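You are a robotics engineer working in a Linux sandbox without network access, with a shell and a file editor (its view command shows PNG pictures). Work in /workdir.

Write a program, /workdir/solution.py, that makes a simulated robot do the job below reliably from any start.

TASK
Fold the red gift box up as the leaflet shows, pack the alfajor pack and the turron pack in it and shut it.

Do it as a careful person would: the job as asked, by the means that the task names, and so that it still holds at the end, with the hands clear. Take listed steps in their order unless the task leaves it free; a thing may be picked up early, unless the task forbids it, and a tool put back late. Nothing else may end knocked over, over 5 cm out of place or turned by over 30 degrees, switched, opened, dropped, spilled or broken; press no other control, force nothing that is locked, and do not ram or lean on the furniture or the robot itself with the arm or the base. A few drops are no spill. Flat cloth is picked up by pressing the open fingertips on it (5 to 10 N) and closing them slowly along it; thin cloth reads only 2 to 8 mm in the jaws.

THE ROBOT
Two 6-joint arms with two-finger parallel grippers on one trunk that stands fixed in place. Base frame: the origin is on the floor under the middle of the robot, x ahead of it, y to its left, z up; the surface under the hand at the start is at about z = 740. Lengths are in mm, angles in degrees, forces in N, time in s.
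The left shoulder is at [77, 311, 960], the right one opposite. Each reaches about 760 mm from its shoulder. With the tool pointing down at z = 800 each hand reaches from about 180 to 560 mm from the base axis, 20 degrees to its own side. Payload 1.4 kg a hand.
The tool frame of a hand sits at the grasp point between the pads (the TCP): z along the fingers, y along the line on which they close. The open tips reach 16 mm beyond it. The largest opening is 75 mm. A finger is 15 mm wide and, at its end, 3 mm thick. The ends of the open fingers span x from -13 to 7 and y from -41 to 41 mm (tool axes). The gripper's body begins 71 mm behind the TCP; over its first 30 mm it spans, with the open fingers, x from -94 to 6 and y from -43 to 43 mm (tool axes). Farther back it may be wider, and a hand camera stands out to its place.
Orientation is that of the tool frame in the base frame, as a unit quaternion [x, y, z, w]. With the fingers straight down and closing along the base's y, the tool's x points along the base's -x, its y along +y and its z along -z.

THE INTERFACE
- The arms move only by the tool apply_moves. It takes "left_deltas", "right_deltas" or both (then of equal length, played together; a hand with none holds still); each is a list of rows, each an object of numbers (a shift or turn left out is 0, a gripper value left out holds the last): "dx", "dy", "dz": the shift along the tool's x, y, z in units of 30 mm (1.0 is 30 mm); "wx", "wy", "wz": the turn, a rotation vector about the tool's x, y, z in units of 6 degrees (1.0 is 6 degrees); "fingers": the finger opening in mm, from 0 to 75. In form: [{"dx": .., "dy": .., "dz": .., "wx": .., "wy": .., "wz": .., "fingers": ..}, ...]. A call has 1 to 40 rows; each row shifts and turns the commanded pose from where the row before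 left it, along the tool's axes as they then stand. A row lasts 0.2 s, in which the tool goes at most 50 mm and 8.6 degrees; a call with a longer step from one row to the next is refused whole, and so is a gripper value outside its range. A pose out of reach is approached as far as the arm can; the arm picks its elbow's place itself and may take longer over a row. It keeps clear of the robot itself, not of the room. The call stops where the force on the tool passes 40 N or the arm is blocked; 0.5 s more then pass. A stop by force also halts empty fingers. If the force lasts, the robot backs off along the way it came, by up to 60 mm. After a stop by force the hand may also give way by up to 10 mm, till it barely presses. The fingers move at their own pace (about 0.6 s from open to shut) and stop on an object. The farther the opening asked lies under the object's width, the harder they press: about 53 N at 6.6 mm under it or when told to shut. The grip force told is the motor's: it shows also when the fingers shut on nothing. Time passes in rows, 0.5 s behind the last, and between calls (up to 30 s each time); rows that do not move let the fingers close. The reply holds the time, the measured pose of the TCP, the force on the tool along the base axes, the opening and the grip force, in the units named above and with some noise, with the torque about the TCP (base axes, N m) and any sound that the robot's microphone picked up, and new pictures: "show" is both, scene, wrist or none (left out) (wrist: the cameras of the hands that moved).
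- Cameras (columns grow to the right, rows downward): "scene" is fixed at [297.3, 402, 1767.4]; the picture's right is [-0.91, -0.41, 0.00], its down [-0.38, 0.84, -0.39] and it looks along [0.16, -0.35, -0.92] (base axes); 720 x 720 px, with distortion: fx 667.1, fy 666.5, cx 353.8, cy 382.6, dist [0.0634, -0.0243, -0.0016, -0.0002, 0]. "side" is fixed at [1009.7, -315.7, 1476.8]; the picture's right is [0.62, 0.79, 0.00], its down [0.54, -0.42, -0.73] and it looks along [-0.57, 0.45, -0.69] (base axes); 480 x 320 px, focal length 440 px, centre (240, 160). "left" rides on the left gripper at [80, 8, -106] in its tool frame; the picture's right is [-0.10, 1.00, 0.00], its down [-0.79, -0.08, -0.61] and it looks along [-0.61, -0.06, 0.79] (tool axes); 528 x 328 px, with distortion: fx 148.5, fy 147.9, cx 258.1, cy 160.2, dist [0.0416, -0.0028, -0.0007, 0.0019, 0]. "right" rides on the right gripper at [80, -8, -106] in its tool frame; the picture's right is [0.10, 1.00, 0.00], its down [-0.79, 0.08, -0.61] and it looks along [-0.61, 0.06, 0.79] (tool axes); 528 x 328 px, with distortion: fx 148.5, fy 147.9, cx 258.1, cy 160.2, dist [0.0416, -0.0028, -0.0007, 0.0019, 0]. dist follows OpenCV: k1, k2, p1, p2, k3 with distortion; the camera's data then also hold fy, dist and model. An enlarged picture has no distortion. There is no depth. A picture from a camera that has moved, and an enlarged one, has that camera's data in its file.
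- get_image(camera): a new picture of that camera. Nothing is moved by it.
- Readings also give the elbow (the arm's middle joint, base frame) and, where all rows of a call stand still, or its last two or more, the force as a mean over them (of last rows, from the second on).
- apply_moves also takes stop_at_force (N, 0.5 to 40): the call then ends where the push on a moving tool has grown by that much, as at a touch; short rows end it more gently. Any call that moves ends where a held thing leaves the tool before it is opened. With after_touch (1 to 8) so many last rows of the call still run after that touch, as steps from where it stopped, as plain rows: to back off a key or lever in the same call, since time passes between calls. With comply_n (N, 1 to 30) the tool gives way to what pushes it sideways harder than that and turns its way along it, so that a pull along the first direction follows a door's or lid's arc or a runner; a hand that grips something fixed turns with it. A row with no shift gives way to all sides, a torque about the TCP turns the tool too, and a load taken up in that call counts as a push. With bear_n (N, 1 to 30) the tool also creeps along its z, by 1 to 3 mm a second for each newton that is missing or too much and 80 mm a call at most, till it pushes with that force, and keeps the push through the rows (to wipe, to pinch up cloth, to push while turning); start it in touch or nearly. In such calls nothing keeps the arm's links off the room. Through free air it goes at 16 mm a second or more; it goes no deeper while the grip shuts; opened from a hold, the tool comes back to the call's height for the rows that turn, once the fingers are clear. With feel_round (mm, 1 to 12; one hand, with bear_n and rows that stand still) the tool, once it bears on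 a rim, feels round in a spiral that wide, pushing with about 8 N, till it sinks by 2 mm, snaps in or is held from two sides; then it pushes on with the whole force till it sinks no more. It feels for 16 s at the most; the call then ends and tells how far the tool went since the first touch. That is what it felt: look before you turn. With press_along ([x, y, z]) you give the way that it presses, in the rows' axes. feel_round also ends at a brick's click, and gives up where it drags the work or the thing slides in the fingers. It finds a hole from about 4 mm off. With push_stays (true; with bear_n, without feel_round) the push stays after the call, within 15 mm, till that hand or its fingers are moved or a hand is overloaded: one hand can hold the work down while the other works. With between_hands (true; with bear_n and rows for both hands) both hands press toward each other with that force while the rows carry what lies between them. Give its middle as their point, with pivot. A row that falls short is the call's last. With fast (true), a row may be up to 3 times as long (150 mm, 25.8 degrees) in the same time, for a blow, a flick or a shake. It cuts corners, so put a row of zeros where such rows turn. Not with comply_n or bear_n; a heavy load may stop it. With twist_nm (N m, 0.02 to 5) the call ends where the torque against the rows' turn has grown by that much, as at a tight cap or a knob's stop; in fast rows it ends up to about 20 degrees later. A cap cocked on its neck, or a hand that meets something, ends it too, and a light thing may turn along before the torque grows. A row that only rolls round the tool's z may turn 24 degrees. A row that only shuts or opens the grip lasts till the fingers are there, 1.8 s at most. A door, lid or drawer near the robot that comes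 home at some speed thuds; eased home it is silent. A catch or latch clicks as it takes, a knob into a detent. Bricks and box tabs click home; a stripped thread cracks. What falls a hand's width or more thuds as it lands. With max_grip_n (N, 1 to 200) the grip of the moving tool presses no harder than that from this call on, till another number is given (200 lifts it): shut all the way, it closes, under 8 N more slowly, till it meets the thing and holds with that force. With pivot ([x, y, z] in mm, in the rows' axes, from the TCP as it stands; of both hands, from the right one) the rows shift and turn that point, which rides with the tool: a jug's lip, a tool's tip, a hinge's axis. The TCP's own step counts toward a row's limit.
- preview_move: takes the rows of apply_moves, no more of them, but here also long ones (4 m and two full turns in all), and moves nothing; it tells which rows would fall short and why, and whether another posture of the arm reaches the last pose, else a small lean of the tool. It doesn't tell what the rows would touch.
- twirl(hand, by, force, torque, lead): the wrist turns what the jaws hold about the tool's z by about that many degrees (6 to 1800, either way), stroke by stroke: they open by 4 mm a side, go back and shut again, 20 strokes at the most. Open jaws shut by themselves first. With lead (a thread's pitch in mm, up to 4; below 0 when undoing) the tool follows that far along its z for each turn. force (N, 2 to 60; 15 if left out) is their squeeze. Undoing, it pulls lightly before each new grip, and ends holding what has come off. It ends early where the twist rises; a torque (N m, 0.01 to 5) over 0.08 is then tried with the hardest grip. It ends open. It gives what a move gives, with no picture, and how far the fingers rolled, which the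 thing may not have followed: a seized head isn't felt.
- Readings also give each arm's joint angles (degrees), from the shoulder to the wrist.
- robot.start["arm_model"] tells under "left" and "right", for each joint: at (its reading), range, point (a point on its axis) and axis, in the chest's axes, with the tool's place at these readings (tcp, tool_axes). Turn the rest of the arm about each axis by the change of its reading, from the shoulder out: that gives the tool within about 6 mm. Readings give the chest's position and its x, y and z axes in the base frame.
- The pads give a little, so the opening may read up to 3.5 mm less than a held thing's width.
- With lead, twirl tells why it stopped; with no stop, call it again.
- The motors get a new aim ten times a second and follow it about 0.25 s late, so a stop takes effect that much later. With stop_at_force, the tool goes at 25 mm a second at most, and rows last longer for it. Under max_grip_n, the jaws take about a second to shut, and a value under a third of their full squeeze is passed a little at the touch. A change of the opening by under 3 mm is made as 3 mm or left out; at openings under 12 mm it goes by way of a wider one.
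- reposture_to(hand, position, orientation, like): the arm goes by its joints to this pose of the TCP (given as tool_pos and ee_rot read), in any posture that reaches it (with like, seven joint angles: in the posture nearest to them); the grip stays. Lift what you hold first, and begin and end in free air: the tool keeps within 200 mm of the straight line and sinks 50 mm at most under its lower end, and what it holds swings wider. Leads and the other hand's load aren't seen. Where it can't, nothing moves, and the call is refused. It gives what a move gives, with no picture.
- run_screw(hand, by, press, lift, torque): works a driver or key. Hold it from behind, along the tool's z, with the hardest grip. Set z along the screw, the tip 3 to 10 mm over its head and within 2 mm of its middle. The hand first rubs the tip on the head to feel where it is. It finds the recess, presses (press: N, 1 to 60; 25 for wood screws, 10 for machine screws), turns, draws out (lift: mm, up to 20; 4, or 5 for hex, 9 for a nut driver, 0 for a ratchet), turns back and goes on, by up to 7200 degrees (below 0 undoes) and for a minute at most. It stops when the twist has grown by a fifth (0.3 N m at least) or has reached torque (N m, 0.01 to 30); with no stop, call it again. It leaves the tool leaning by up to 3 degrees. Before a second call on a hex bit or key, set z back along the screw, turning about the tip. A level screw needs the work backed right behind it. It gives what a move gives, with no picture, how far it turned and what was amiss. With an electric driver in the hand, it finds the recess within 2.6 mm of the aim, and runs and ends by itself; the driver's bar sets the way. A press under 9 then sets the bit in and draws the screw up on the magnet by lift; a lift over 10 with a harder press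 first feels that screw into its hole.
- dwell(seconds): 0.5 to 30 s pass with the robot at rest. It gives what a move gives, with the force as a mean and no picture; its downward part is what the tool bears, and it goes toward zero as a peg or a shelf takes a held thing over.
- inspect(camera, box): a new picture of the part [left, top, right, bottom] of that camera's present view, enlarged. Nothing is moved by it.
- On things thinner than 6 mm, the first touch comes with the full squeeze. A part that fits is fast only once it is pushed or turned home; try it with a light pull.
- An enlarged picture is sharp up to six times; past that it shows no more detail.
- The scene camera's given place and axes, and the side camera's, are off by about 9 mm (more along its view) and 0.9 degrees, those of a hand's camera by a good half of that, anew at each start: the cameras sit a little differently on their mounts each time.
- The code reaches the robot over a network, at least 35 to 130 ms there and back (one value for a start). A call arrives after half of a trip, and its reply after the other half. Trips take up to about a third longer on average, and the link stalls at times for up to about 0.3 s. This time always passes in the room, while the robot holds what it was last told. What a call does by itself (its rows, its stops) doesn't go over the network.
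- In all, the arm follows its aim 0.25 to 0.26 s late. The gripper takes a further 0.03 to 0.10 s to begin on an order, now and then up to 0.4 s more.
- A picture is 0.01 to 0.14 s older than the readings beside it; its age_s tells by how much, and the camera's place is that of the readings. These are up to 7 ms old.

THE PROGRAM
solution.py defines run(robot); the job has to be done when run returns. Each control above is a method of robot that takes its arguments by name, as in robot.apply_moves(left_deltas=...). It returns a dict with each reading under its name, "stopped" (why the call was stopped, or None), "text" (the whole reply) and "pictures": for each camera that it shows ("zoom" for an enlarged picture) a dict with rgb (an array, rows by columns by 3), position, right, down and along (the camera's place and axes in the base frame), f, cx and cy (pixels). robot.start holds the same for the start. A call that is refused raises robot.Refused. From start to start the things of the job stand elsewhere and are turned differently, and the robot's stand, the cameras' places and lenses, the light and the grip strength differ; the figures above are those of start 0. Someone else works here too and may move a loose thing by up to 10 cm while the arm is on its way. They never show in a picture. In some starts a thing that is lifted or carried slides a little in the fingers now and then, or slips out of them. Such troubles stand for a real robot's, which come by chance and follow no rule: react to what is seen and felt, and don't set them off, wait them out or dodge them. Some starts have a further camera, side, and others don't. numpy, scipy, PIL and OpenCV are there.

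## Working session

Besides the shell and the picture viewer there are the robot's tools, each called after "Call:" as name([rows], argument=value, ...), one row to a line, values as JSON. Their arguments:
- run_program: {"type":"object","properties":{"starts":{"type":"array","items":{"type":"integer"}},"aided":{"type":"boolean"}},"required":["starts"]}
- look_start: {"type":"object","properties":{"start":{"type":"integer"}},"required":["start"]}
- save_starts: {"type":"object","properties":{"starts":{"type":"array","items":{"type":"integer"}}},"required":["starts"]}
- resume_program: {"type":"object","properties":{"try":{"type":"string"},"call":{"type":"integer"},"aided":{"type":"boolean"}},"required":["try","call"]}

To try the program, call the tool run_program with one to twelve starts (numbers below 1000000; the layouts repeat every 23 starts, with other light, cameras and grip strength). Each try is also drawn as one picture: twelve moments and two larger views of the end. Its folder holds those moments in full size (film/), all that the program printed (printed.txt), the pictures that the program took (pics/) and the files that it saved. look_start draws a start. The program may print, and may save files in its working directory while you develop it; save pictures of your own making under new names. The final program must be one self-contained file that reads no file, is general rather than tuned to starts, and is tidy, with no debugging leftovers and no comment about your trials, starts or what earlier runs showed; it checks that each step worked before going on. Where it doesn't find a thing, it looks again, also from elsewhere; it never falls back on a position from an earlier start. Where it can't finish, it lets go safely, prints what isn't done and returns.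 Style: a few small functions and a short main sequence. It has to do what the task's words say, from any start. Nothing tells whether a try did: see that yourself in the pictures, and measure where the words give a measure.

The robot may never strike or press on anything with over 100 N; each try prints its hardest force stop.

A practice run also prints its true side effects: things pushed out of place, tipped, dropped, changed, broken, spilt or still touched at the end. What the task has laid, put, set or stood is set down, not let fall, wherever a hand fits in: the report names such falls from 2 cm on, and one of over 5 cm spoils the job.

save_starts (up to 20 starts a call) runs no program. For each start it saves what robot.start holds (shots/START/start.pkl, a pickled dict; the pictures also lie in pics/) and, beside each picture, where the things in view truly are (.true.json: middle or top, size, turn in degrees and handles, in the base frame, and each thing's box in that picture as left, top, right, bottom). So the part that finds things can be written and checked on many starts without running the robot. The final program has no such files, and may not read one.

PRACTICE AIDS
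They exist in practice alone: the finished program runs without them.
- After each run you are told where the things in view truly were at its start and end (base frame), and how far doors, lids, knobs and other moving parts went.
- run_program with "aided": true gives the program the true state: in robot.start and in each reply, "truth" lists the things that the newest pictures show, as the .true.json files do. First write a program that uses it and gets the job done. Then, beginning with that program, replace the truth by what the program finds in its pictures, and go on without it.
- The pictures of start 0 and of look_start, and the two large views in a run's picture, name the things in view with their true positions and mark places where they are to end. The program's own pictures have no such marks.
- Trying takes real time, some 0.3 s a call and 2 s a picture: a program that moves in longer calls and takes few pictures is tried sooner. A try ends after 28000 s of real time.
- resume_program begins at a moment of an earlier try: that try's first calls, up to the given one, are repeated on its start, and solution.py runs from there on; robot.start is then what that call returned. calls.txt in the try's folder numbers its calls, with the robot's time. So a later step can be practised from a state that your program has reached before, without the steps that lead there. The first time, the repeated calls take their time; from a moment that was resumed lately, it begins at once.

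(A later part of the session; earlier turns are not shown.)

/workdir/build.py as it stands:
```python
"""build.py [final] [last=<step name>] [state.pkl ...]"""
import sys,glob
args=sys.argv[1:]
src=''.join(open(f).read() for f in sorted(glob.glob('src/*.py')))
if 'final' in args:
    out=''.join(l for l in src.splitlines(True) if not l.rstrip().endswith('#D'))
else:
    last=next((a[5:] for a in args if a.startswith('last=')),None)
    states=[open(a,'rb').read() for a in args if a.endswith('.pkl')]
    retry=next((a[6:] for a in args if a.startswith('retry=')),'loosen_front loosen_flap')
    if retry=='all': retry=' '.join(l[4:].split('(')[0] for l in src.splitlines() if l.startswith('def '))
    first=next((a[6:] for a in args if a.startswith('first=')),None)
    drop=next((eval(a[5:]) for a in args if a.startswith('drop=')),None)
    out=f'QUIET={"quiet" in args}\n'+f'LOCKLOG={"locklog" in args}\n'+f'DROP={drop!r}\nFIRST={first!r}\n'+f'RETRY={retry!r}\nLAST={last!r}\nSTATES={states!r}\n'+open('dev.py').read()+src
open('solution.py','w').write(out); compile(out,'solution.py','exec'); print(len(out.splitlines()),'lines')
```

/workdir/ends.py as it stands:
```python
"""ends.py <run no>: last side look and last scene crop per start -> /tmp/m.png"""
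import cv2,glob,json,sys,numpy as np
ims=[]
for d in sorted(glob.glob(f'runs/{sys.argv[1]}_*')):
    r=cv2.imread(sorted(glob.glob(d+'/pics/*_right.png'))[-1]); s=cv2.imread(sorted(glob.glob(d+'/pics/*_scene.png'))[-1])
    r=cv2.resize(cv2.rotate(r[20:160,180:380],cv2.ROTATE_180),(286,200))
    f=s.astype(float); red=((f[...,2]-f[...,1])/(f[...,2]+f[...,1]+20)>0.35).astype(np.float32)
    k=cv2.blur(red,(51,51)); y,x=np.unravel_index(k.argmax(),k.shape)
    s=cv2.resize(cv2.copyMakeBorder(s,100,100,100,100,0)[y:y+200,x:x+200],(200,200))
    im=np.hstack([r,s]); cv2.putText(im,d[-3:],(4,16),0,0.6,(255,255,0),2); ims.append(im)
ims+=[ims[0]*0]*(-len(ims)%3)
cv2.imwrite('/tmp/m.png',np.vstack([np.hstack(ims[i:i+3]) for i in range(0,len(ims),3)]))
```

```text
truly, at the start (base frame, mm): red gift box middle [480.0, 84.0, 741.0], turned 8.0 degrees; alfajor pack middle [490.0, -194.0, 758.0], turned 90.0 degrees; red gift box inside top [479.0, 88.0, 743.0], turned 8.0 degrees; turron pack middle [400.0, -194.0, 758.0], turned 90.0 degrees; red gift box left back ear middle [353.0, 158.0, 741.0], turned to 0.0 degrees (shut 90.0, open 0.0); red gift box left lid wing middle [350.0, 250.0, 741.0], turned to 0.0 degrees (shut 90.0, open 0.0); red gift box left outer wall middle [355.0, 67.0, 741.0], turned to -0.0 degrees (shut 90.0, open 0.0); red gift box back wall middle [467.0, 175.0, 741.0], turned to -0.0 degrees (shut 90.0, open 0.0); red gift box left wall top middle [320.0, 62.0, 741.0], turned to 0.0 degrees (shut 90.0, open 0.0); red gift box left inner wall middle [285.0, 57.0, 741.0], turned to 0.0 degrees (shut 90.0, open 0.0); red gift box lid middle [455.0, 264.0, 741.0], turned to -0.0 degrees (shut 90.0, open 0.0); red gift box left front ear middle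 [377.0, -21.0, 741.0], turned to -0.0 degrees (shut 90.0, open 0.0); red gift box tuck flap middle [443.0, 349.0, 741.0], turned to -0.0 degrees (shut 90.0, open 0.0); red gift box front wall middle [493.0, -6.0, 741.0], turned to 0.0 degrees (shut 90.0, open 0.0); red gift box right back ear middle [583.0, 190.0, 741.0], turned to 0.0 degrees (shut 90.0, open 0.0); red gift box right lid wing middle [560.0, 279.0, 741.0], turned to 0.0 degrees (shut 90.0, open 0.0)
truly, at the end (base frame, mm): red gift box middle [445.0, 61.0, 741.0], turned -88.0 degrees; alfajor pack middle [448.0, 93.0, 753.0], turned 2.0 degrees; red gift box inside top [449.0, 61.0, 743.0], turned -88.0 degrees; turron pack middle [450.0, 31.0, 753.0], turned 1.0 degrees; red gift box left wall top middle [442.0, 151.0, 807.0], turned to 80.7 degrees (shut 90.0, open 0.0); red gift box left front ear middle [409.0, 150.0, 773.0], turned to 89.5 degrees (shut 90.0, open 0.0); sweets board middle [445.0, -194.0, 744.0], turned 90.0 degrees; red gift box left outer wall middle [441.0, 154.0, 774.0], turned to 89.6 degrees (shut 90.0, open 0.0); red gift box left inner wall middle [442.0, 147.0, 776.0], turned to 98.6 degrees (shut 90.0, open 0.0); red gift box left lid wing middle [443.0, 143.0, 780.0], turned to 89.1 degrees (shut 90.0, open 0.0)
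truly, parts that move: red gift box left back ear turns from 90 (shut) to 0 (open) degrees: 0 at the start, -8.5 to 133 on the way, 89.5 at the end; red gift box left lid wing turns from 90 (shut) to 0 (open) degrees: 0 at the start, 0 to 116.4 on the way, 89.1 at the end; red gift box left outer wall turns from 90 (shut) to 0 (open) degrees: -0 at the start, -0 to 90.4 on the way, 89.6 at the end; red gift box back wall turns from 90 (shut) to 0 (open) degrees: -0 at the start, -0.2 to 139 on the way, 91.2 at the end; red gift box left wall top turns from 90 (shut) to 0 (open) degrees: 0 at the start, -0.5 to 98.2 on the way, 80.7 at the end; red gift box left inner wall turns from 90 (shut) to 0 (open) degrees: 0 at the start, -0.1 to 108.1 on the way, 98.6 at the end; red gift box lid turns from 90 (shut) to 0 (open) degrees: -0 at the start, -2.7 to 91.2 on the way, 91.1 at the end; red gift box left front ear turns from 90 (shut) to 0 (open) degrees: -0 at the start, -10.7 to 135.3 on the way, 89.5 at the end

start 254: the program ran to its end; ended at 697 s after 399 calls; force stops 1, the hardest at 40 N; side effects: none; picture: runs/082_start254/film.png
truly, at the start (base frame, mm): red gift box middle [376.0, 114.0, 741.0], turned 145.0 degrees; alfajor pack middle [403.0, -330.0, 758.0], turned 36.0 degrees; red gift box inside top [374.0, 110.0, 743.0], turned 145.0 degrees; turron pack middle [351.0, -257.0, 758.0], turned 36.0 degrees; red gift box right back ear middle [229.0, 106.0, 741.0], turned to 0.0 degrees (shut 90.0, open 0.0); red gift box back wall middle [324.0, 38.0, 741.0], turned to -0.0 degrees (shut 90.0, open 0.0); red gift box right lid wing middle [185.0, 25.0, 741.0], turned to 0.0 degrees (shut 90.0, open 0.0); red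 gift box lid middle [272.0, -35.0, 741.0], turned to -0.0 degrees (shut 90.0, open 0.0); red gift box right outer wall middle [273.0, 186.0, 741.0], turned to -0.0 degrees (shut 90.0, open 0.0); red gift box right wall top middle [243.0, 206.0, 741.0], turned to 0.0 degrees (shut 90.0, open 0.0); red gift box right inner wall middle [215.0, 227.0, 741.0], turned to 0.0 degrees (shut 90.0, open 0.0); red gift box left back ear middle [420.0, -27.0, 741.0], turned to 0.0 degrees (shut 90.0, open 0.0); red gift box tuck flap middle [223.0, -106.0, 741.0], turned to -0.0 degrees (shut 90.0, open 0.0); red gift box left lid wing middle [359.0, -96.0, 741.0], turned to 0.0 degrees (shut 90.0, open 0.0); red gift box right front ear middle [333.0, 254.0, 741.0], turned to -0.0 degrees (shut 90.0, open 0.0); red gift box front wall middle [428.0, 188.0, 741.0], turned to 0.0 degrees (shut 90.0, open 0.0)
truly, at the end (base frame, mm): red gift box middle [439.0, 73.0, 741.0], turned -85.0 degrees; alfajor pack middle [440.0, 103.0, 753.0], turned 5.0 degrees; red gift box inside top [443.0, 73.0, 743.0], turned -85.0 degrees; turron pack middle [446.0, 41.0, 753.0], turned 5.0 degrees; sweets board middle [377.0, -294.0, 744.0], turned 36.0 degrees; red gift box left wall top middle [432.0, 163.0, 807.0], turned to 80.5 degrees (shut 90.0, open 0.0); red gift box left front ear middle [399.0, 160.0, 773.0], turned to 89.5 degrees (shut 90.0, open 0.0); red gift box left outer wall middle [432.0, 166.0, 774.0], turned to 89.6 degrees (shut 90.0, open 0.0); red gift box left inner wall middle [432.0, 159.0, 776.0], turned to 98.8 degrees (shut 90.0, open 0.0); red gift box left lid wing middle [433.0, 155.0, 780.0], turned to 89.1 degrees (shut 90.0, open 0.0)
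truly, parts that move: red gift box right back ear turns from 90 (shut) to 0 (open) degrees: 0 at the start, -9.9 to 129.6 on the way, 89.5 at the end; red gift box back wall turns from 90 (shut) to 0 (open) degrees: -0 at the start, -0.1 to 139.7 on the way, 91.2 at the end; red gift box right lid wing turns from 90 (shut) to 0 (open) degrees: 0 at the start, -1.9 to 116 on the way, 89.1 at the end; red gift box lid turns from 90 (shut) to 0 (open) degrees: -0 at the start, -3.7 to 91.2 on the way, 91.1 at the end; red gift box right outer wall turns from 90 (shut) to 0 (open) degrees: -0 at the start, -0 to 94 on the way, 89.6 at the end; red gift box right wall top turns from 90 (shut) to 0 (open) degrees: 0 at the start, -0.3 to 98 on the way, 82.3 at the end; red gift box right inner wall turns from 90 (shut) to 0 (open) degrees: 0 at the start, 0 to 105.2 on the way, 97 at the end; red gift box left back ear turns from 90 (shut) to 0 (open) degrees: 0 at the start, -9.9 to 135.7 on the way, 89.5 at the end

start 255: the program ran to its end; ended at 747 s after 428 calls; force stops 1, the hardest at 40 N; side effects: none; picture: runs/082_start255/film.png
truly, at the start (base frame, mm): red gift box middle [469.0, 257.0, 741.0], turned -114.0 degrees; alfajor pack middle [450.0, -123.0, 758.0], turned 161.0 degrees; red gift box inside top [473.0, 255.0, 743.0], turned -114.0 degrees; turron pack middle [420.0, -208.0, 758.0], turned 161.0 degrees; red gift box left front ear middle [435.0, 400.0, 741.0], turned to -0.0 degrees (shut 90.0, open 0.0); sweets board middle [435.0, -165.0, 744.0], turned 161.0 degrees; red gift box front wall middle [386.0, 294.0, 741.0], turned to 0.0 degrees (shut 90.0, open 0.0); red gift box left outer wall middle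 [521.0, 372.0, 741.0], turned to -0.0 degrees (shut 90.0, open 0.0); red gift box left wall top middle [535.0, 405.0, 741.0], turned to 0.0 degrees (shut 90.0, open 0.0); red gift box left inner wall middle [550.0, 437.0, 741.0], turned to 0.0 degrees (shut 90.0, open 0.0); red gift box right front ear middle [340.0, 188.0, 741.0], turned to -0.0 degrees (shut 90.0, open 0.0)
truly, at the end (base frame, mm): red gift box middle [435.0, 74.0, 741.0], turned -83.0 degrees; alfajor pack middle [434.0, 108.0, 753.0], turned -171.0 degrees; red gift box inside top [439.0, 75.0, 743.0], turned -83.0 degrees; turron pack middle [442.0, 47.0, 753.0], turned -172.0 degrees; red gift box left wall top middle [424.0, 164.0, 807.0], turned to 81.5 degrees (shut 90.0, open 0.0); red gift box left front ear middle [392.0, 160.0, 773.0], turned to 89.5 degrees (shut 90.0, open 0.0); red gift box left outer wall middle [424.0, 167.0, 774.0], turned to 89.6 degrees (shut 90.0, open 0.0); red gift box left inner wall middle [425.0, 160.0, 776.0], turned to 97.8 degrees (shut 90.0, open 0.0); red gift box left lid wing middle [426.0, 156.0, 780.0], turned to 89.1 degrees (shut 90.0, open 0.0); red gift box left back ear middle [456.0, 168.0, 772.0], turned to 89.5 degrees (shut 90.0, open 0.0); sweets board middle [438.0, -165.0, 744.0], turned 161.0 degrees
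truly, parts that move: red gift box left front ear turns from 90 (shut) to 0 (open) degrees: -0 at the start, -14.7 to 134.7 on the way, 89.5 at the end; red gift box front wall turns from 90 (shut) to 0 (open) degrees: 0 at the start, 0 to 142 on the way, 89.3 at the end; red gift box left outer wall turns from 90 (shut) to 0 (open) degrees: -0 at the start, -0.1 to 90.4 on the way, 89.6 at the end; red gift box left wall top turns from 90 (shut) to 0 (open) degrees: 0 at the start, -0.4 to 98.2 on the way, 81.5 at the end; red gift box left inner wall turns from 90 (shut) to 0 (open) degrees: 0 at the start, -0.1 to 106.8 on the way, 97.8 at the end; red gift box right front ear turns from 90 (shut) to 0 (open) degrees: -0 at the start, -14.7 to 137.4 on the way, 89.5 at the end; red gift box back wall turns from 90 (shut) to 0 (open) degrees: -0 at the start, -0.1 to 137.1 on the way, 91.1 at the end; red gift box right outer wall turns from 90 (shut) to 0 (open) degrees: -0 at the start, -0.1 to 95 on the way, 89.6 at the end
```

```bash
cd /workdir && export OMP_NUM_THREADS=1; for d in runs/082_*; do echo "$d: $(cat $d/printed.txt | head -c 300)"; done; python3 ends.py 082; ls runs/082_start245 runs/082_start245/pics | head -20; head -5 runs/082_start245/calls.txt; grep -il "stop" runs/082_start245/*.txt
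```

```text
runs/082_start244: 
runs/082_start245: 
runs/082_start246: 
runs/082_start247: 
runs/082_start248: 
runs/082_start249: 
runs/082_start250: 
runs/082_start251: 
runs/082_start252: 
runs/082_start253: 
runs/082_start254: 
runs/082_start255: 
runs/082_start245:
calls.txt
film
film.png
pics
printed.txt
solution.py

runs/082_start245/pics:
000_left.json
000_left.png
000_right.json
000_right.png
000_scene.json
000_scene.png
000_side.json
000_side.png
001_scene.json
001_scene.png
003_scene.json
1 0.1 s get_image
2 2.8 s apply_moves
3 3.0 s get_image
4 8.4 s apply_moves
5 9.5 s dwell
```

View /tmp/m.png

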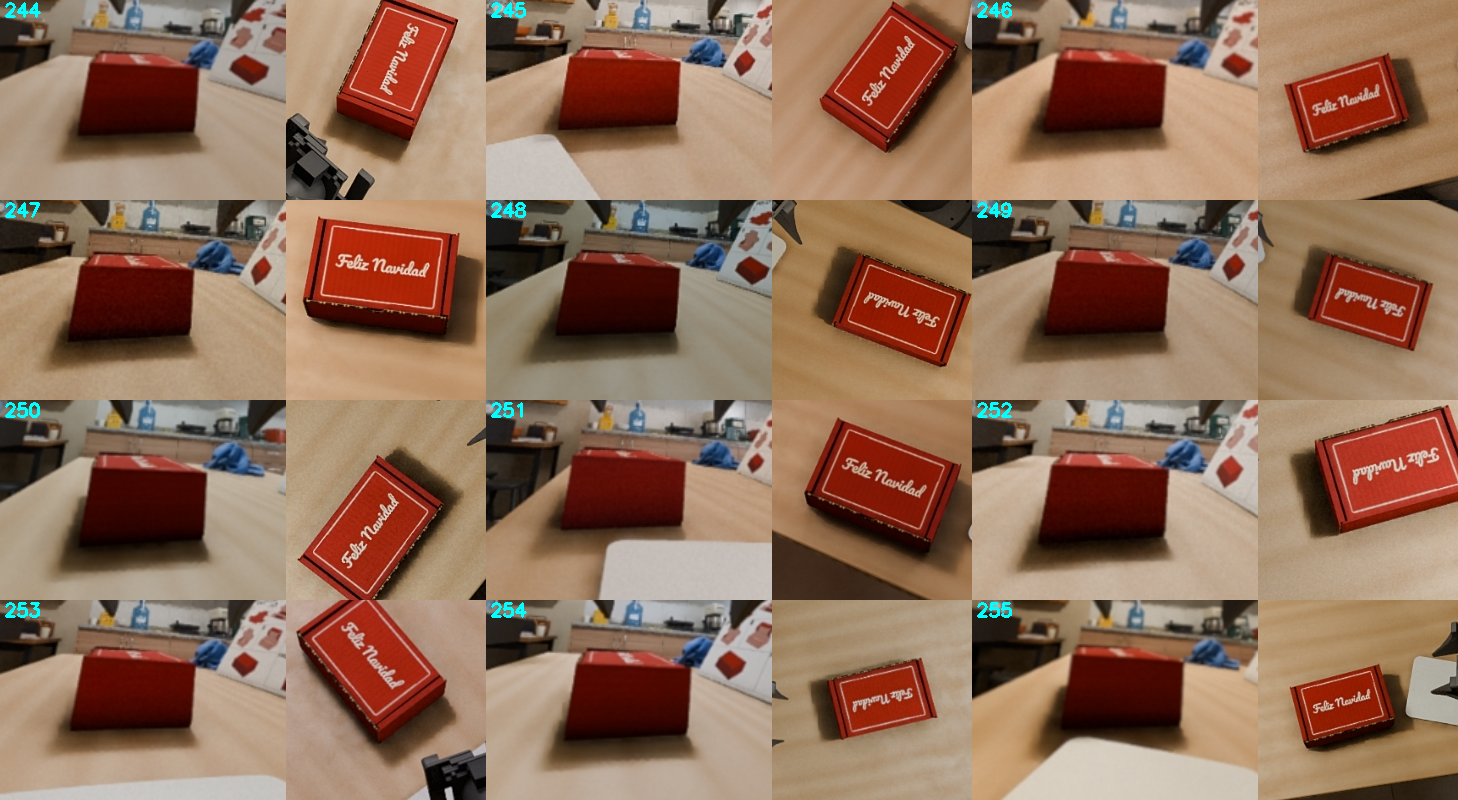

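```bash
cd /workdir && export OMP_NUM_THREADS=1 && python3 build.py quiet retry=all
```

```text
1747 lines
```

Call:
run_program(starts=[245,254,255], aided=true)

```text
start 245: the program ran to its end; ended at 786 s after 431 calls; force stops 0; side effects: none; picture: runs/083_start245/film.png
truly, at the start (base frame, mm): red gift box middle [415.0, 187.0, 741.0], turned -57.0 degrees; alfajor pack middle [351.0, -62.0, 758.0], turned -149.0 degrees; red gift box inside top [418.0, 189.0, 743.0], turned -57.0 degrees; turron pack middle [397.0, -140.0, 758.0], turned -149.0 degrees; sweets board middle [374.0, -101.0, 744.0], turned -149.0 degrees; red gift box right front ear middle [402.0, 41.0, 741.0], turned to -0.0 degrees (shut 90.0, open 0.0); red gift box left front ear middle [276.0, 236.0, 741.0], turned to -0.0 degrees (shut 90.0, open 0.0); red gift box left outer wall middle [347.0, 293.0, 741.0], turned to -0.0 degrees (shut 90.0, open 0.0); red gift box left wall top middle [327.0, 323.0, 741.0], turned to 0.0 degrees (shut 90.0, open 0.0); red gift box front wall middle [338.0, 138.0, 741.0], turned to 0.0 degrees (shut 90.0, open 0.0); red gift box right wall top middle [502.0, 51.0, 741.0], turned to 0.0 degrees (shut 90.0, open 0.0); red gift box right inner wall middle [521.0, 21.0, 741.0], turned to 0.0 degrees (shut 90.0, open 0.0); red gift box right outer wall middle [483.0, 81.0, 741.0], turned to -0.0 degrees (shut 90.0, open 0.0); red gift box left inner wall middle [308.0, 353.0, 741.0], turned to 0.0 degrees (shut 90.0, open 0.0); red gift box left back ear middle [428.0, 334.0, 741.0], turned to 0.0 degrees (shut 90.0, open 0.0); red gift box back wall middle [492.0, 237.0, 741.0], turned to -0.0 degrees (shut 90.0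, open 0.0)
truly, at the end (base frame, mm): red gift box middle [444.0, 131.0, 741.0], turned -82.0 degrees; alfajor pack middle [443.0, 161.0, 753.0], turned -172.0 degrees; red gift box inside top [448.0, 132.0, 743.0], turned -82.0 degrees; turron pack middle [452.0, 100.0, 753.0], turned -174.0 degrees; red gift box left wall top middle [432.0, 221.0, 807.0], turned to 81.0 degrees (shut 90.0, open 0.0); red gift box left front ear middle [399.0, 216.0, 773.0], turned to 89.5 degrees (shut 90.0, open 0.0); red gift box left outer wall middle [431.0, 224.0, 774.0], turned to 89.6 degrees (shut 90.0, open 0.0); red gift box left inner wall middle [432.0, 217.0, 776.0], turned to 98.3 degrees (shut 90.0, open 0.0); red gift box left lid wing middle [434.0, 213.0, 780.0], turned to 89.1 degrees (shut 90.0, open 0.0); red gift box left back ear middle [464.0, 225.0, 772.0], turned to 89.5 degrees (shut 90.0, open 0.0); red gift box front wall middle [385.0, 123.0, 774.0], turned to 89.2 degrees (shut 90.0, open 0.0); red gift box tuck flap middle [388.0, 124.0, 773.0], turned to 88.5 degrees (shut 90.0, open 0.0); red gift box lid middle [444.0, 131.0, 804.0], turned to 91.1 degrees (shut 90.0, open 0.0)
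truly, parts that move: red gift box right front ear turns from 90 (shut) to 0 (open) degrees: -0 at the start, -9.4 to 134.6 on the way, 89.5 at the end; red gift box left front ear turns from 90 (shut) to 0 (open) degrees: -0 at the start, -9.4 to 137.1 on the way, 89.5 at the end; red gift box left outer wall turns from 90 (shut) to 0 (open) degrees: -0 at the start, -0 to 90.4 on the way, 89.6 at the end; red gift box left wall top turns from 90 (shut) to 0 (open) degrees: 0 at the start, -0.2 to 98.2 on the way, 81 at the end; red gift box front wall turns from 90 (shut) to 0 (open) degrees: 0 at the start, 0 to 139.4 on the way, 89.2 at the end; red gift box right wall top turns from 90 (shut) to 0 (open) degrees: 0 at the start, -0.1 to 99 on the way, 87.5 at the end; red gift box right inner wall turns from 90 (shut) to 0 (open) degrees: 0 at the start, -0.1 to 111.3 on the way, 91.9 at the end; red gift box right outer wall turns from 90 (shut) to 0 (open) degrees: -0 at the start, -0 to 93.8 on the way, 89.6 at the end

start 254: the program ran to its end; ended at 683 s after 393 calls; force stops 1, the hardest at 40 N; side effects: none; picture: runs/083_start254/film.png
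truly, at the start (base frame, mm): red gift box middle [376.0, 114.0, 741.0], turned 145.0 degrees; alfajor pack middle [403.0, -330.0, 758.0], turned 36.0 degrees; red gift box inside top [374.0, 110.0, 743.0], turned 145.0 degrees; turron pack middle [351.0, -257.0, 758.0], turned 36.0 degrees; red gift box right back ear middle [229.0, 106.0, 741.0], turned to 0.0 degrees (shut 90.0, open 0.0); red gift box back wall middle [324.0, 38.0, 741.0], turned to -0.0 degrees (shut 90.0, open 0.0); red gift box right lid wing middle [185.0, 25.0, 741.0], turned to 0.0 degrees (shut 90.0, open 0.0); red gift box lid middle [272.0, -35.0, 741.0], turned to -0.0 degrees (shut 90.0, open 0.0); red gift box right outer wall middle [273.0, 186.0, 741.0], turned to -0.0 degrees (shut 90.0, open 0.0); red gift box right wall top middle [243.0, 206.0, 741.0], turned to 0.0 degrees (shut 90.0, open 0.0); red gift box right inner wall middle [215.0, 227.0, 741.0], turned to 0.0 degrees (shut 90.0, open 0.0); red gift box left back ear middle [420.0, -27.0, 741.0], turned to 0.0 degrees (shut 90.0, open 0.0); red gift box tuck flap middle [223.0, -106.0, 741.0], turned to -0.0 degrees (shut 90.0, open 0.0); red gift box left lid wing middle [359.0, -96.0, 741.0], turned to 0.0 degrees (shut 90.0, open 0.0); red gift box right front ear middle [333.0, 254.0, 741.0], turned to -0.0 degrees (shut 90.0, open 0.0); red gift box front wall middle [428.0, 188.0, 741.0], turned to 0.0 degrees (shut 90.0, open 0.0)
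truly, at the end (base frame, mm): red gift box middle [443.0, 77.0, 741.0], turned -88.0 degrees; alfajor pack middle [445.0, 108.0, 753.0], turned 2.0 degrees; red gift box inside top [447.0, 77.0, 743.0], turned -88.0 degrees; turron pack middle [447.0, 45.0, 753.0], turned 3.0 degrees; sweets board middle [377.0, -294.0, 744.0], turned 36.0 degrees; red gift box left wall top middle [439.0, 167.0, 807.0], turned to 80.4 degrees (shut 90.0, open 0.0); red gift box left front ear middle [406.0, 166.0, 773.0], turned to 89.5 degrees (shut 90.0, open 0.0); red gift box left outer wall middle [439.0, 170.0, 774.0], turned to 89.6 degrees (shut 90.0, open 0.0); red gift box left inner wall middle [439.0, 163.0, 776.0], turned to 98.8 degrees (shut 90.0, open 0.0); red gift box left lid wing middle [440.0, 159.0, 780.0], turned to 89.1 degrees (shut 90.0, open 0.0)
truly, parts that move: red gift box right back ear turns from 90 (shut) to 0 (open) degrees: 0 at the start, -8.9 to 128.9 on the way, 89.5 at the end; red gift box back wall turns from 90 (shut) to 0 (open) degrees: -0 at the start, -0.1 to 139.2 on the way, 91.2 at the end; red gift box right lid wing turns from 90 (shut) to 0 (open) degrees: 0 at the start, -1.4 to 120.8 on the way, 89.1 at the end; red gift box lid turns from 90 (shut) to 0 (open) degrees: -0 at the start, -2.7 to 91.2 on the way, 91.1 at the end; red gift box right outer wall turns from 90 (shut) to 0 (open) degrees: -0 at the start, -0 to 94.1 on the way, 89.6 at the end; red gift box right wall top turns from 90 (shut) to 0 (open) degrees: 0 at the start, -0.2 to 99 on the way, 88.3 at the end; red gift box right inner wall turns from 90 (shut) to 0 (open) degrees: 0 at the start, 0 to 110.5 on the way, 91.1 at the end; red gift box left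 back ear turns from 90 (shut) to 0 (open) degrees: 0 at the start, -8.9 to 136.8 on the way, 89.5 at the end

start 255: the program ran to its end; ended at 668 s after 379 calls; force stops 0; side effects: none; picture: runs/083_start255/film.png
truly, at the start (base frame, mm): red gift box middle [469.0, 257.0, 741.0], turned -114.0 degrees; alfajor pack middle [450.0, -123.0, 758.0], turned 161.0 degrees; red gift box inside top [473.0, 255.0, 743.0], turned -114.0 degrees; turron pack middle [420.0, -208.0, 758.0], turned 161.0 degrees; red gift box left front ear middle [435.0, 400.0, 741.0], turned to -0.0 degrees (shut 90.0, open 0.0); sweets board middle [435.0, -165.0, 744.0], turned 161.0 degrees; red gift box front wall middle [386.0, 294.0, 741.0], turned to 0.0 degrees (shut 90.0, open 0.0); red gift box left outer wall middle [521.0, 372.0, 741.0], turned to -0.0 degrees (shut 90.0, open 0.0); red gift box left wall top middle [535.0, 405.0, 741.0], turned to 0.0 degrees (shut 90.0, open 0.0); red gift box left inner wall middle [550.0, 437.0, 741.0], turned to 0.0 degrees (shut 90.0, open 0.0); red gift box right front ear middle [340.0, 188.0, 741.0], turned to -0.0 degrees (shut 90.0, open 0.0)
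truly, at the end (base frame, mm): red gift box middle [447.0, 64.0, 741.0], turned -85.0 degrees; alfajor pack middle [448.0, 99.0, 753.0], turned -175.0 degrees; red gift box inside top [451.0, 65.0, 743.0], turned -85.0 degrees; turron pack middle [453.0, 38.0, 753.0], turned -175.0 degrees; red gift box left wall top middle [439.0, 154.0, 807.0], turned to 80.7 degrees (shut 90.0, open 0.0); red gift box left front ear middle [406.0, 151.0, 773.0], turned to 89.5 degrees (shut 90.0, open 0.0); red gift box left outer wall middle [439.0, 158.0, 774.0], turned to 89.6 degrees (shut 90.0, open 0.0); red gift box left inner wall middle [439.0, 150.0, 776.0], turned to 98.6 degrees (shut 90.0, open 0.0); red gift box left lid wing middle [440.0, 147.0, 780.0], turned to 89.1 degrees (shut 90.0, open 0.0); red gift box left back ear middle [471.0, 157.0, 772.0], turned to 89.5 degrees (shut 90.0, open 0.0); sweets board middle [436.0, -165.0, 744.0], turned 161.0 degrees
truly, parts that move: red gift box left front ear turns from 90 (shut) to 0 (open) degrees: -0 at the start, -11.6 to 133.9 on the way, 89.5 at the end; red gift box front wall turns from 90 (shut) to 0 (open) degrees: 0 at the start, 0 to 140.5 on the way, 89.2 at the end; red gift box left outer wall turns from 90 (shut) to 0 (open) degrees: -0 at the start, -0.2 to 90.4 on the way, 89.6 at the end; red gift box left wall top turns from 90 (shut) to 0 (open) degrees: 0 at the start, -0.4 to 98.3 on the way, 80.7 at the end; red gift box left inner wall turns from 90 (shut) to 0 (open) degrees: 0 at the start, -0.2 to 109.7 on the way, 98.6 at the end; red gift box right front ear turns from 90 (shut) to 0 (open) degrees: -0 at the start, -11.6 to 134.8 on the way, 89.5 at the end; red gift box back wall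 turns from 90 (shut) to 0 (open) degrees: -0 at the start, -0.3 to 137.4 on the way, 91.2 at the end; red gift box right outer wall turns from 90 (shut) to 0 (open) degrees: -0 at the start, -0 to 95.4 on the way, 89.6 at the end
```

```bash
cd /workdir && cp final_082.py solution.py; for d in runs/083_*; do echo == $d; grep -nE "FAILED|!!.*(force|40)|=== state" $d/log.txt | grep -B1 -E "FAILED|!!" | cut -c1-220; done
```

```text
== runs/083_start245
== runs/083_start254
27:[49 54s] === state before loosen_front call 49
147:[115 142s] !! stopped in row 14 (left hand): the force on the tool passed its limit at 40 N (the readings are from after the stop); the commanded pose is now the measured one
== runs/083_start255
```

```bash
cd /workdir && sed -n 128,165p runs/083_start254/log.txt | cut -c1-200; grep -n "def pinch" -A40 src/e_fold.py | head -90
```

```text
[100 120s]     R tip [393.7 -42.3 743.9] off [ 1.3 -0.3 -0.9] F [-1.1 -0.8  6.6] w 0.0 g 42
[101 121s]     L tip [559.5 232.8 746. ] off [1.5 0.  0.2] F [1.5 1.  9. ] w 0.0 g 42
[101 121s]     R tip [394.6 -42.4 745. ] off [ 2.2 -0.4  0.2] F [ 0.5 -2.1 10.8] w 0.0 g 42
[101 121s]   drop [0.7, -4.7] [True, True, True]
[102 123s]     L tip [587.9 120.4 746.4] off [-1.2 -2.9 -0.1] F [-0.7  3.8  7.8] w 0.0 g 42
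[102 123s]     R tip [297.  -19.6 745.2] off [-4.4 -0.8  0.7] F [ 3.8 -1.   8.8] w 0.0 g 42
[103 125s]     L tip [585.7 119.9 811.9] off [-0.4 -0.1 -2.3] F [ 1.2  0.2 -1.1] w 0.0 g 42
[103 125s]     R tip [296.5 -19.9 813. ] off [0.5 0.2 0. ] F [ 1.4  0.7 -0.1] w 0.0 g 43
[104 125s]   scene fit [395.6  90. ] 10.2 [216, 216, 216] {}
[105 128s]     R tip [ 230.2 -482.4  961.9] off [-0.3  0.4  1.9] F [-0.4  0.  -0.5] w 0.0 g 42
[106 130s]     L tip [389.6 -10.6 772.4] off [ 1.4 -0.5  0.5] F [-0.3  0.   0.2] w 74.9 g 0
[107 130s]   scene fit [395.4  89.9] 10.2 [216, 216, 216] {}
[109 132s]   hand fit [395.5  89.3] 10.1 84 {}
[110 133s]     L tip [387.7 -10.3 742.7] off [-0.1  0.4  0.7] F [ 0.1  1.4 -0.1] w 74.9 g 0
[111 134s]     L tip [388.1 -12.  741. ] off [ 0.3 -1.3 -0.9] F [-0.2  0.3  8.2] w 74.9 g 0
[112 135s]     L tip [389.9 -13.3 743.5] off [ 2.1 -2.6  1.5] F [ 2.  -1.2 20.5] w 74.7 g 0
[113 136s]     L tip [389.6 -13.  741.4] off [ 1.7 -2.3 -0.6] F [ 0.7 -1.  21.4] w 74.7 g 0
[113 136s]   drop [0.6] [True, True, True]
[114 138s]     L tip [389.4  -6.5 746.2] off [ 2.7 -2.3 -0.1] F [ 1.9 -1.2 23.6] w 64.8 g 13
[115 142s] !! stopped in row 14 (left hand): the force on the tool passed its limit at 40 N (the readings are from after the stop); the commanded pose is now the measured one
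[115 142s]     L tip [382.   -1.7 763.6] off [ -2.3 -11.   -5.8] F [-0.6  1.2  3.6] w 61.2 g 0
[115 142s]   pinch 1 False
[116 143s]     L tip [378.6   2.4 826.5] off [-3.3  4.  -7.1] F [ 0.4  0.2 -0.4] w 75.0 g 0
[117 145s]     L tip [385.9  -5.1 766.8] off [-2.   5.7 -5.6] F [-1.1  1.8  0. ] w 75.0 g 0
[118 145s]     truth ([392.0, 96.0, 742.0], 11.0, 0) front=12
[118 145s]   scene fit [393.9  91.1] 9.9 [201, 201, 201] {}
[120 147s]     truth ([392.0, 96.0, 742.0], 11.0, 0) front=12
[120 147s]   hand fit [393.3  89.4] 10.0 82 {}
[121 149s]     L tip [383.5  -8.5 741.8] off [-2.   2.2 -0.7] F [-1.5  1.2  0.3] w 75.0 g 0
[122 149s]     L tip [386.7 -10.1 741.7] off [ 1.2  0.6 -0.8] F [ 1.4 -1.2 11.1] w 74.9 g 0
[123 150s]     L tip [387.4 -10.4 742.9] off [1.9 0.3 0.5] F [ 2.2 -1.2 19.3] w 74.9 g 0
[124 151s]     L tip [387.  -11.  742.4] off [ 1.5 -0.3  0. ] F [ 1.2 -1.  23.8] w 74.9 g 0
[124 151s]   drop [0.3] [True, True, True]
[125 154s]     L tip [385.4  -3.7 746.2] off [ 1.1  0.3 -0.5] F [ 2.4 -0.7 25.1] w 64.2 g 9
[126 158s]     L tip [375.2  10.6 768.7] off [-6.7  1.2 -0.8] F [-1.5  2.5 26.5] w 60.0 g 7
[126 158s]   pinch 1.7 True
[127 160s]     L tip [373.   11.6 836.8] off [-2.3  1.1 -1.9] F [ 0.3 -0.4 -0.6] w 75.0 g 0
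[127 160s] === state before loosen_flap call 127
63:def pinch_up(job, panel, offset, length, angle=55):
64-    """Bend a flat panel open with one hand: a fingertip bears down on the crease, the other grips the edge, and the hand tilts."""
65-    rig, arm, width = job.rig, job.rig.left, length + 10
66-
67-    def tilted(by, fingers=length - 16, force=22):
68-        return Touch(-2.5, CARD, 87.5 + by, (0, -force - by / 8), fingers, -max(fingers, length - 3) / 2 - 1.2 - 2 * cos(by))
69-
70-    def plan(tilt):
71-        return across(job, arm, panel, offset, [
72-            [tilted(tilt, width)],
73-            [tilted(tilt + by) for by in (0, 0, 0, 0.7, 1.4, 2.2, 3, 5, 7)],
74-            [*map(tilted, np.linspace(11, angle, 10))]])
75-
76:    def pinch(tilt):
77-        hover(job, lambda: {arm: plan(tilt)[0][0]}, 30, [arm])
78-        (down,), *bend = plan(tilt)
79-        held = False
80-        with suppress(Failed):
81-            press(job, {arm: down})
82-            for leg in bend:
83-                if arm.opening > length - 11:
84-                    rig.move({arm: leg}, SLOW, holding=False, max_grip_n=11)
85-            held = arm.opening > length - 11
86-        T = arm.true(force=arm.force)
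87-        dev.snap(rig, "left")  #D
88-        dev.log("  pinch", tilt, held)  #D
89-        rig.move({arm: [Goal(T, width), Goal(raised(T, 20)), Goal(raised(T, 70))]}, max_grip_n=200)
90-        return held
91-
92-    if not any(map(pinch, (1, 1.7, 0.3, 1, 1.7, 0.3))):
93-        raise Failed(f"the {panel} slipped off the fingertip")
94-    job.angles[panel] = 26
95-
96-
97-def crease(job, arm, path, back, seconds=6):
98-    """Push a panel along the path, give its crease time to set, and ease off along the way back."""
99-    job.rig.move({arm: path}, 15, holding=arm.opening > 1)
100-    dev.zoom(job.rig, job.box[:3, 3], 260)  #D
101-    job.rig.wait(seconds)
102-    job.rig.move({arm: back})
103-
104-
105-def loosen_front(job):
106-    lay_out(job)
107-    park(job, job.rig.right)
108-    pinch_up(job, "front", -25, 65)
109-
110-
111-def loosen_flap(job):
112-    pinch_up(job, "flap", 0, 57.4)
113-
114-
115-def raise_back_wall(job):
116-    """The right hand holds the floor down. The left swings the lid up taut by its flap, then pushes the wall itself over."""
```

```bash
cd /workdir && cmp solution.py runs/082_start255/solution.py && echo "identical to the validated build"; python3 -c "import ast;ast.parse(open('solution.py').read())"; grep -nE "^import|^from" solution.py; echo ---; grep -nEi "dev\.|open\(|pickle|truth|#D|run 0|trial|start [0-9]|debug" solution.py; echo ---; grep -n "print(" solution.py; tail -32 solution.py
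```

```text
identical to the validated build
2:import re
3:from contextlib import suppress
4:from itertools import product, zip_longest
5:from operator import itemgetter
6:from typing import NamedTuple
8:import cv2
9:import numpy as np
10:from scipy.ndimage import map_coordinates
11:from scipy.optimize import least_squares
12:from scipy.signal import fftconvolve
13:from scipy.spatial import cKDTree
14:from scipy.spatial.transform import Rotation
---
---
1612:            print(f"Stopped while {name}: {trouble}. Not done: {', '.join(name for name, _ in steps[done:])}.")
            if again and job.box is not None:
                locate(job, [], job.loose)
            return action(job)
        except job.rig.troubles as trouble:
            reason = str(trouble)
            clear_hands(job)
    return reason


def run(robot):
    job = Job(robot)
    steps = [("finding the box", survey),
             ("calibrating the arms", learn_arms),
             ("loosening the front wall", loosen_front),
             ("loosening the tuck flap", loosen_flap),
             ("raising the back wall", raise_back_wall),
             ("raising the front wall", raise_front_wall),
             ("folding the left ears", fold_left_ears),
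             ("folding the right ears", fold_right_ears),
             ("closing the right side", close_right_side),
             ("closing the left side", close_left_side),
             ("packing the alfajor", pack_alfajor),
             ("packing the turron", pack_turron),
             ("folding the tuck flap", fold_flap),
             ("folding the wings", fold_wings),
             ("leading the wings in", lead_wings_in),
             ("shutting the lid", shut_lid)]
    for done, (name, action) in enumerate(steps):
        trouble = attempt(job, action)
        if trouble:
            print(f"Stopped while {name}: {trouble}. Not done: {', '.join(name for name, _ in steps[done:])}.")
            return
```

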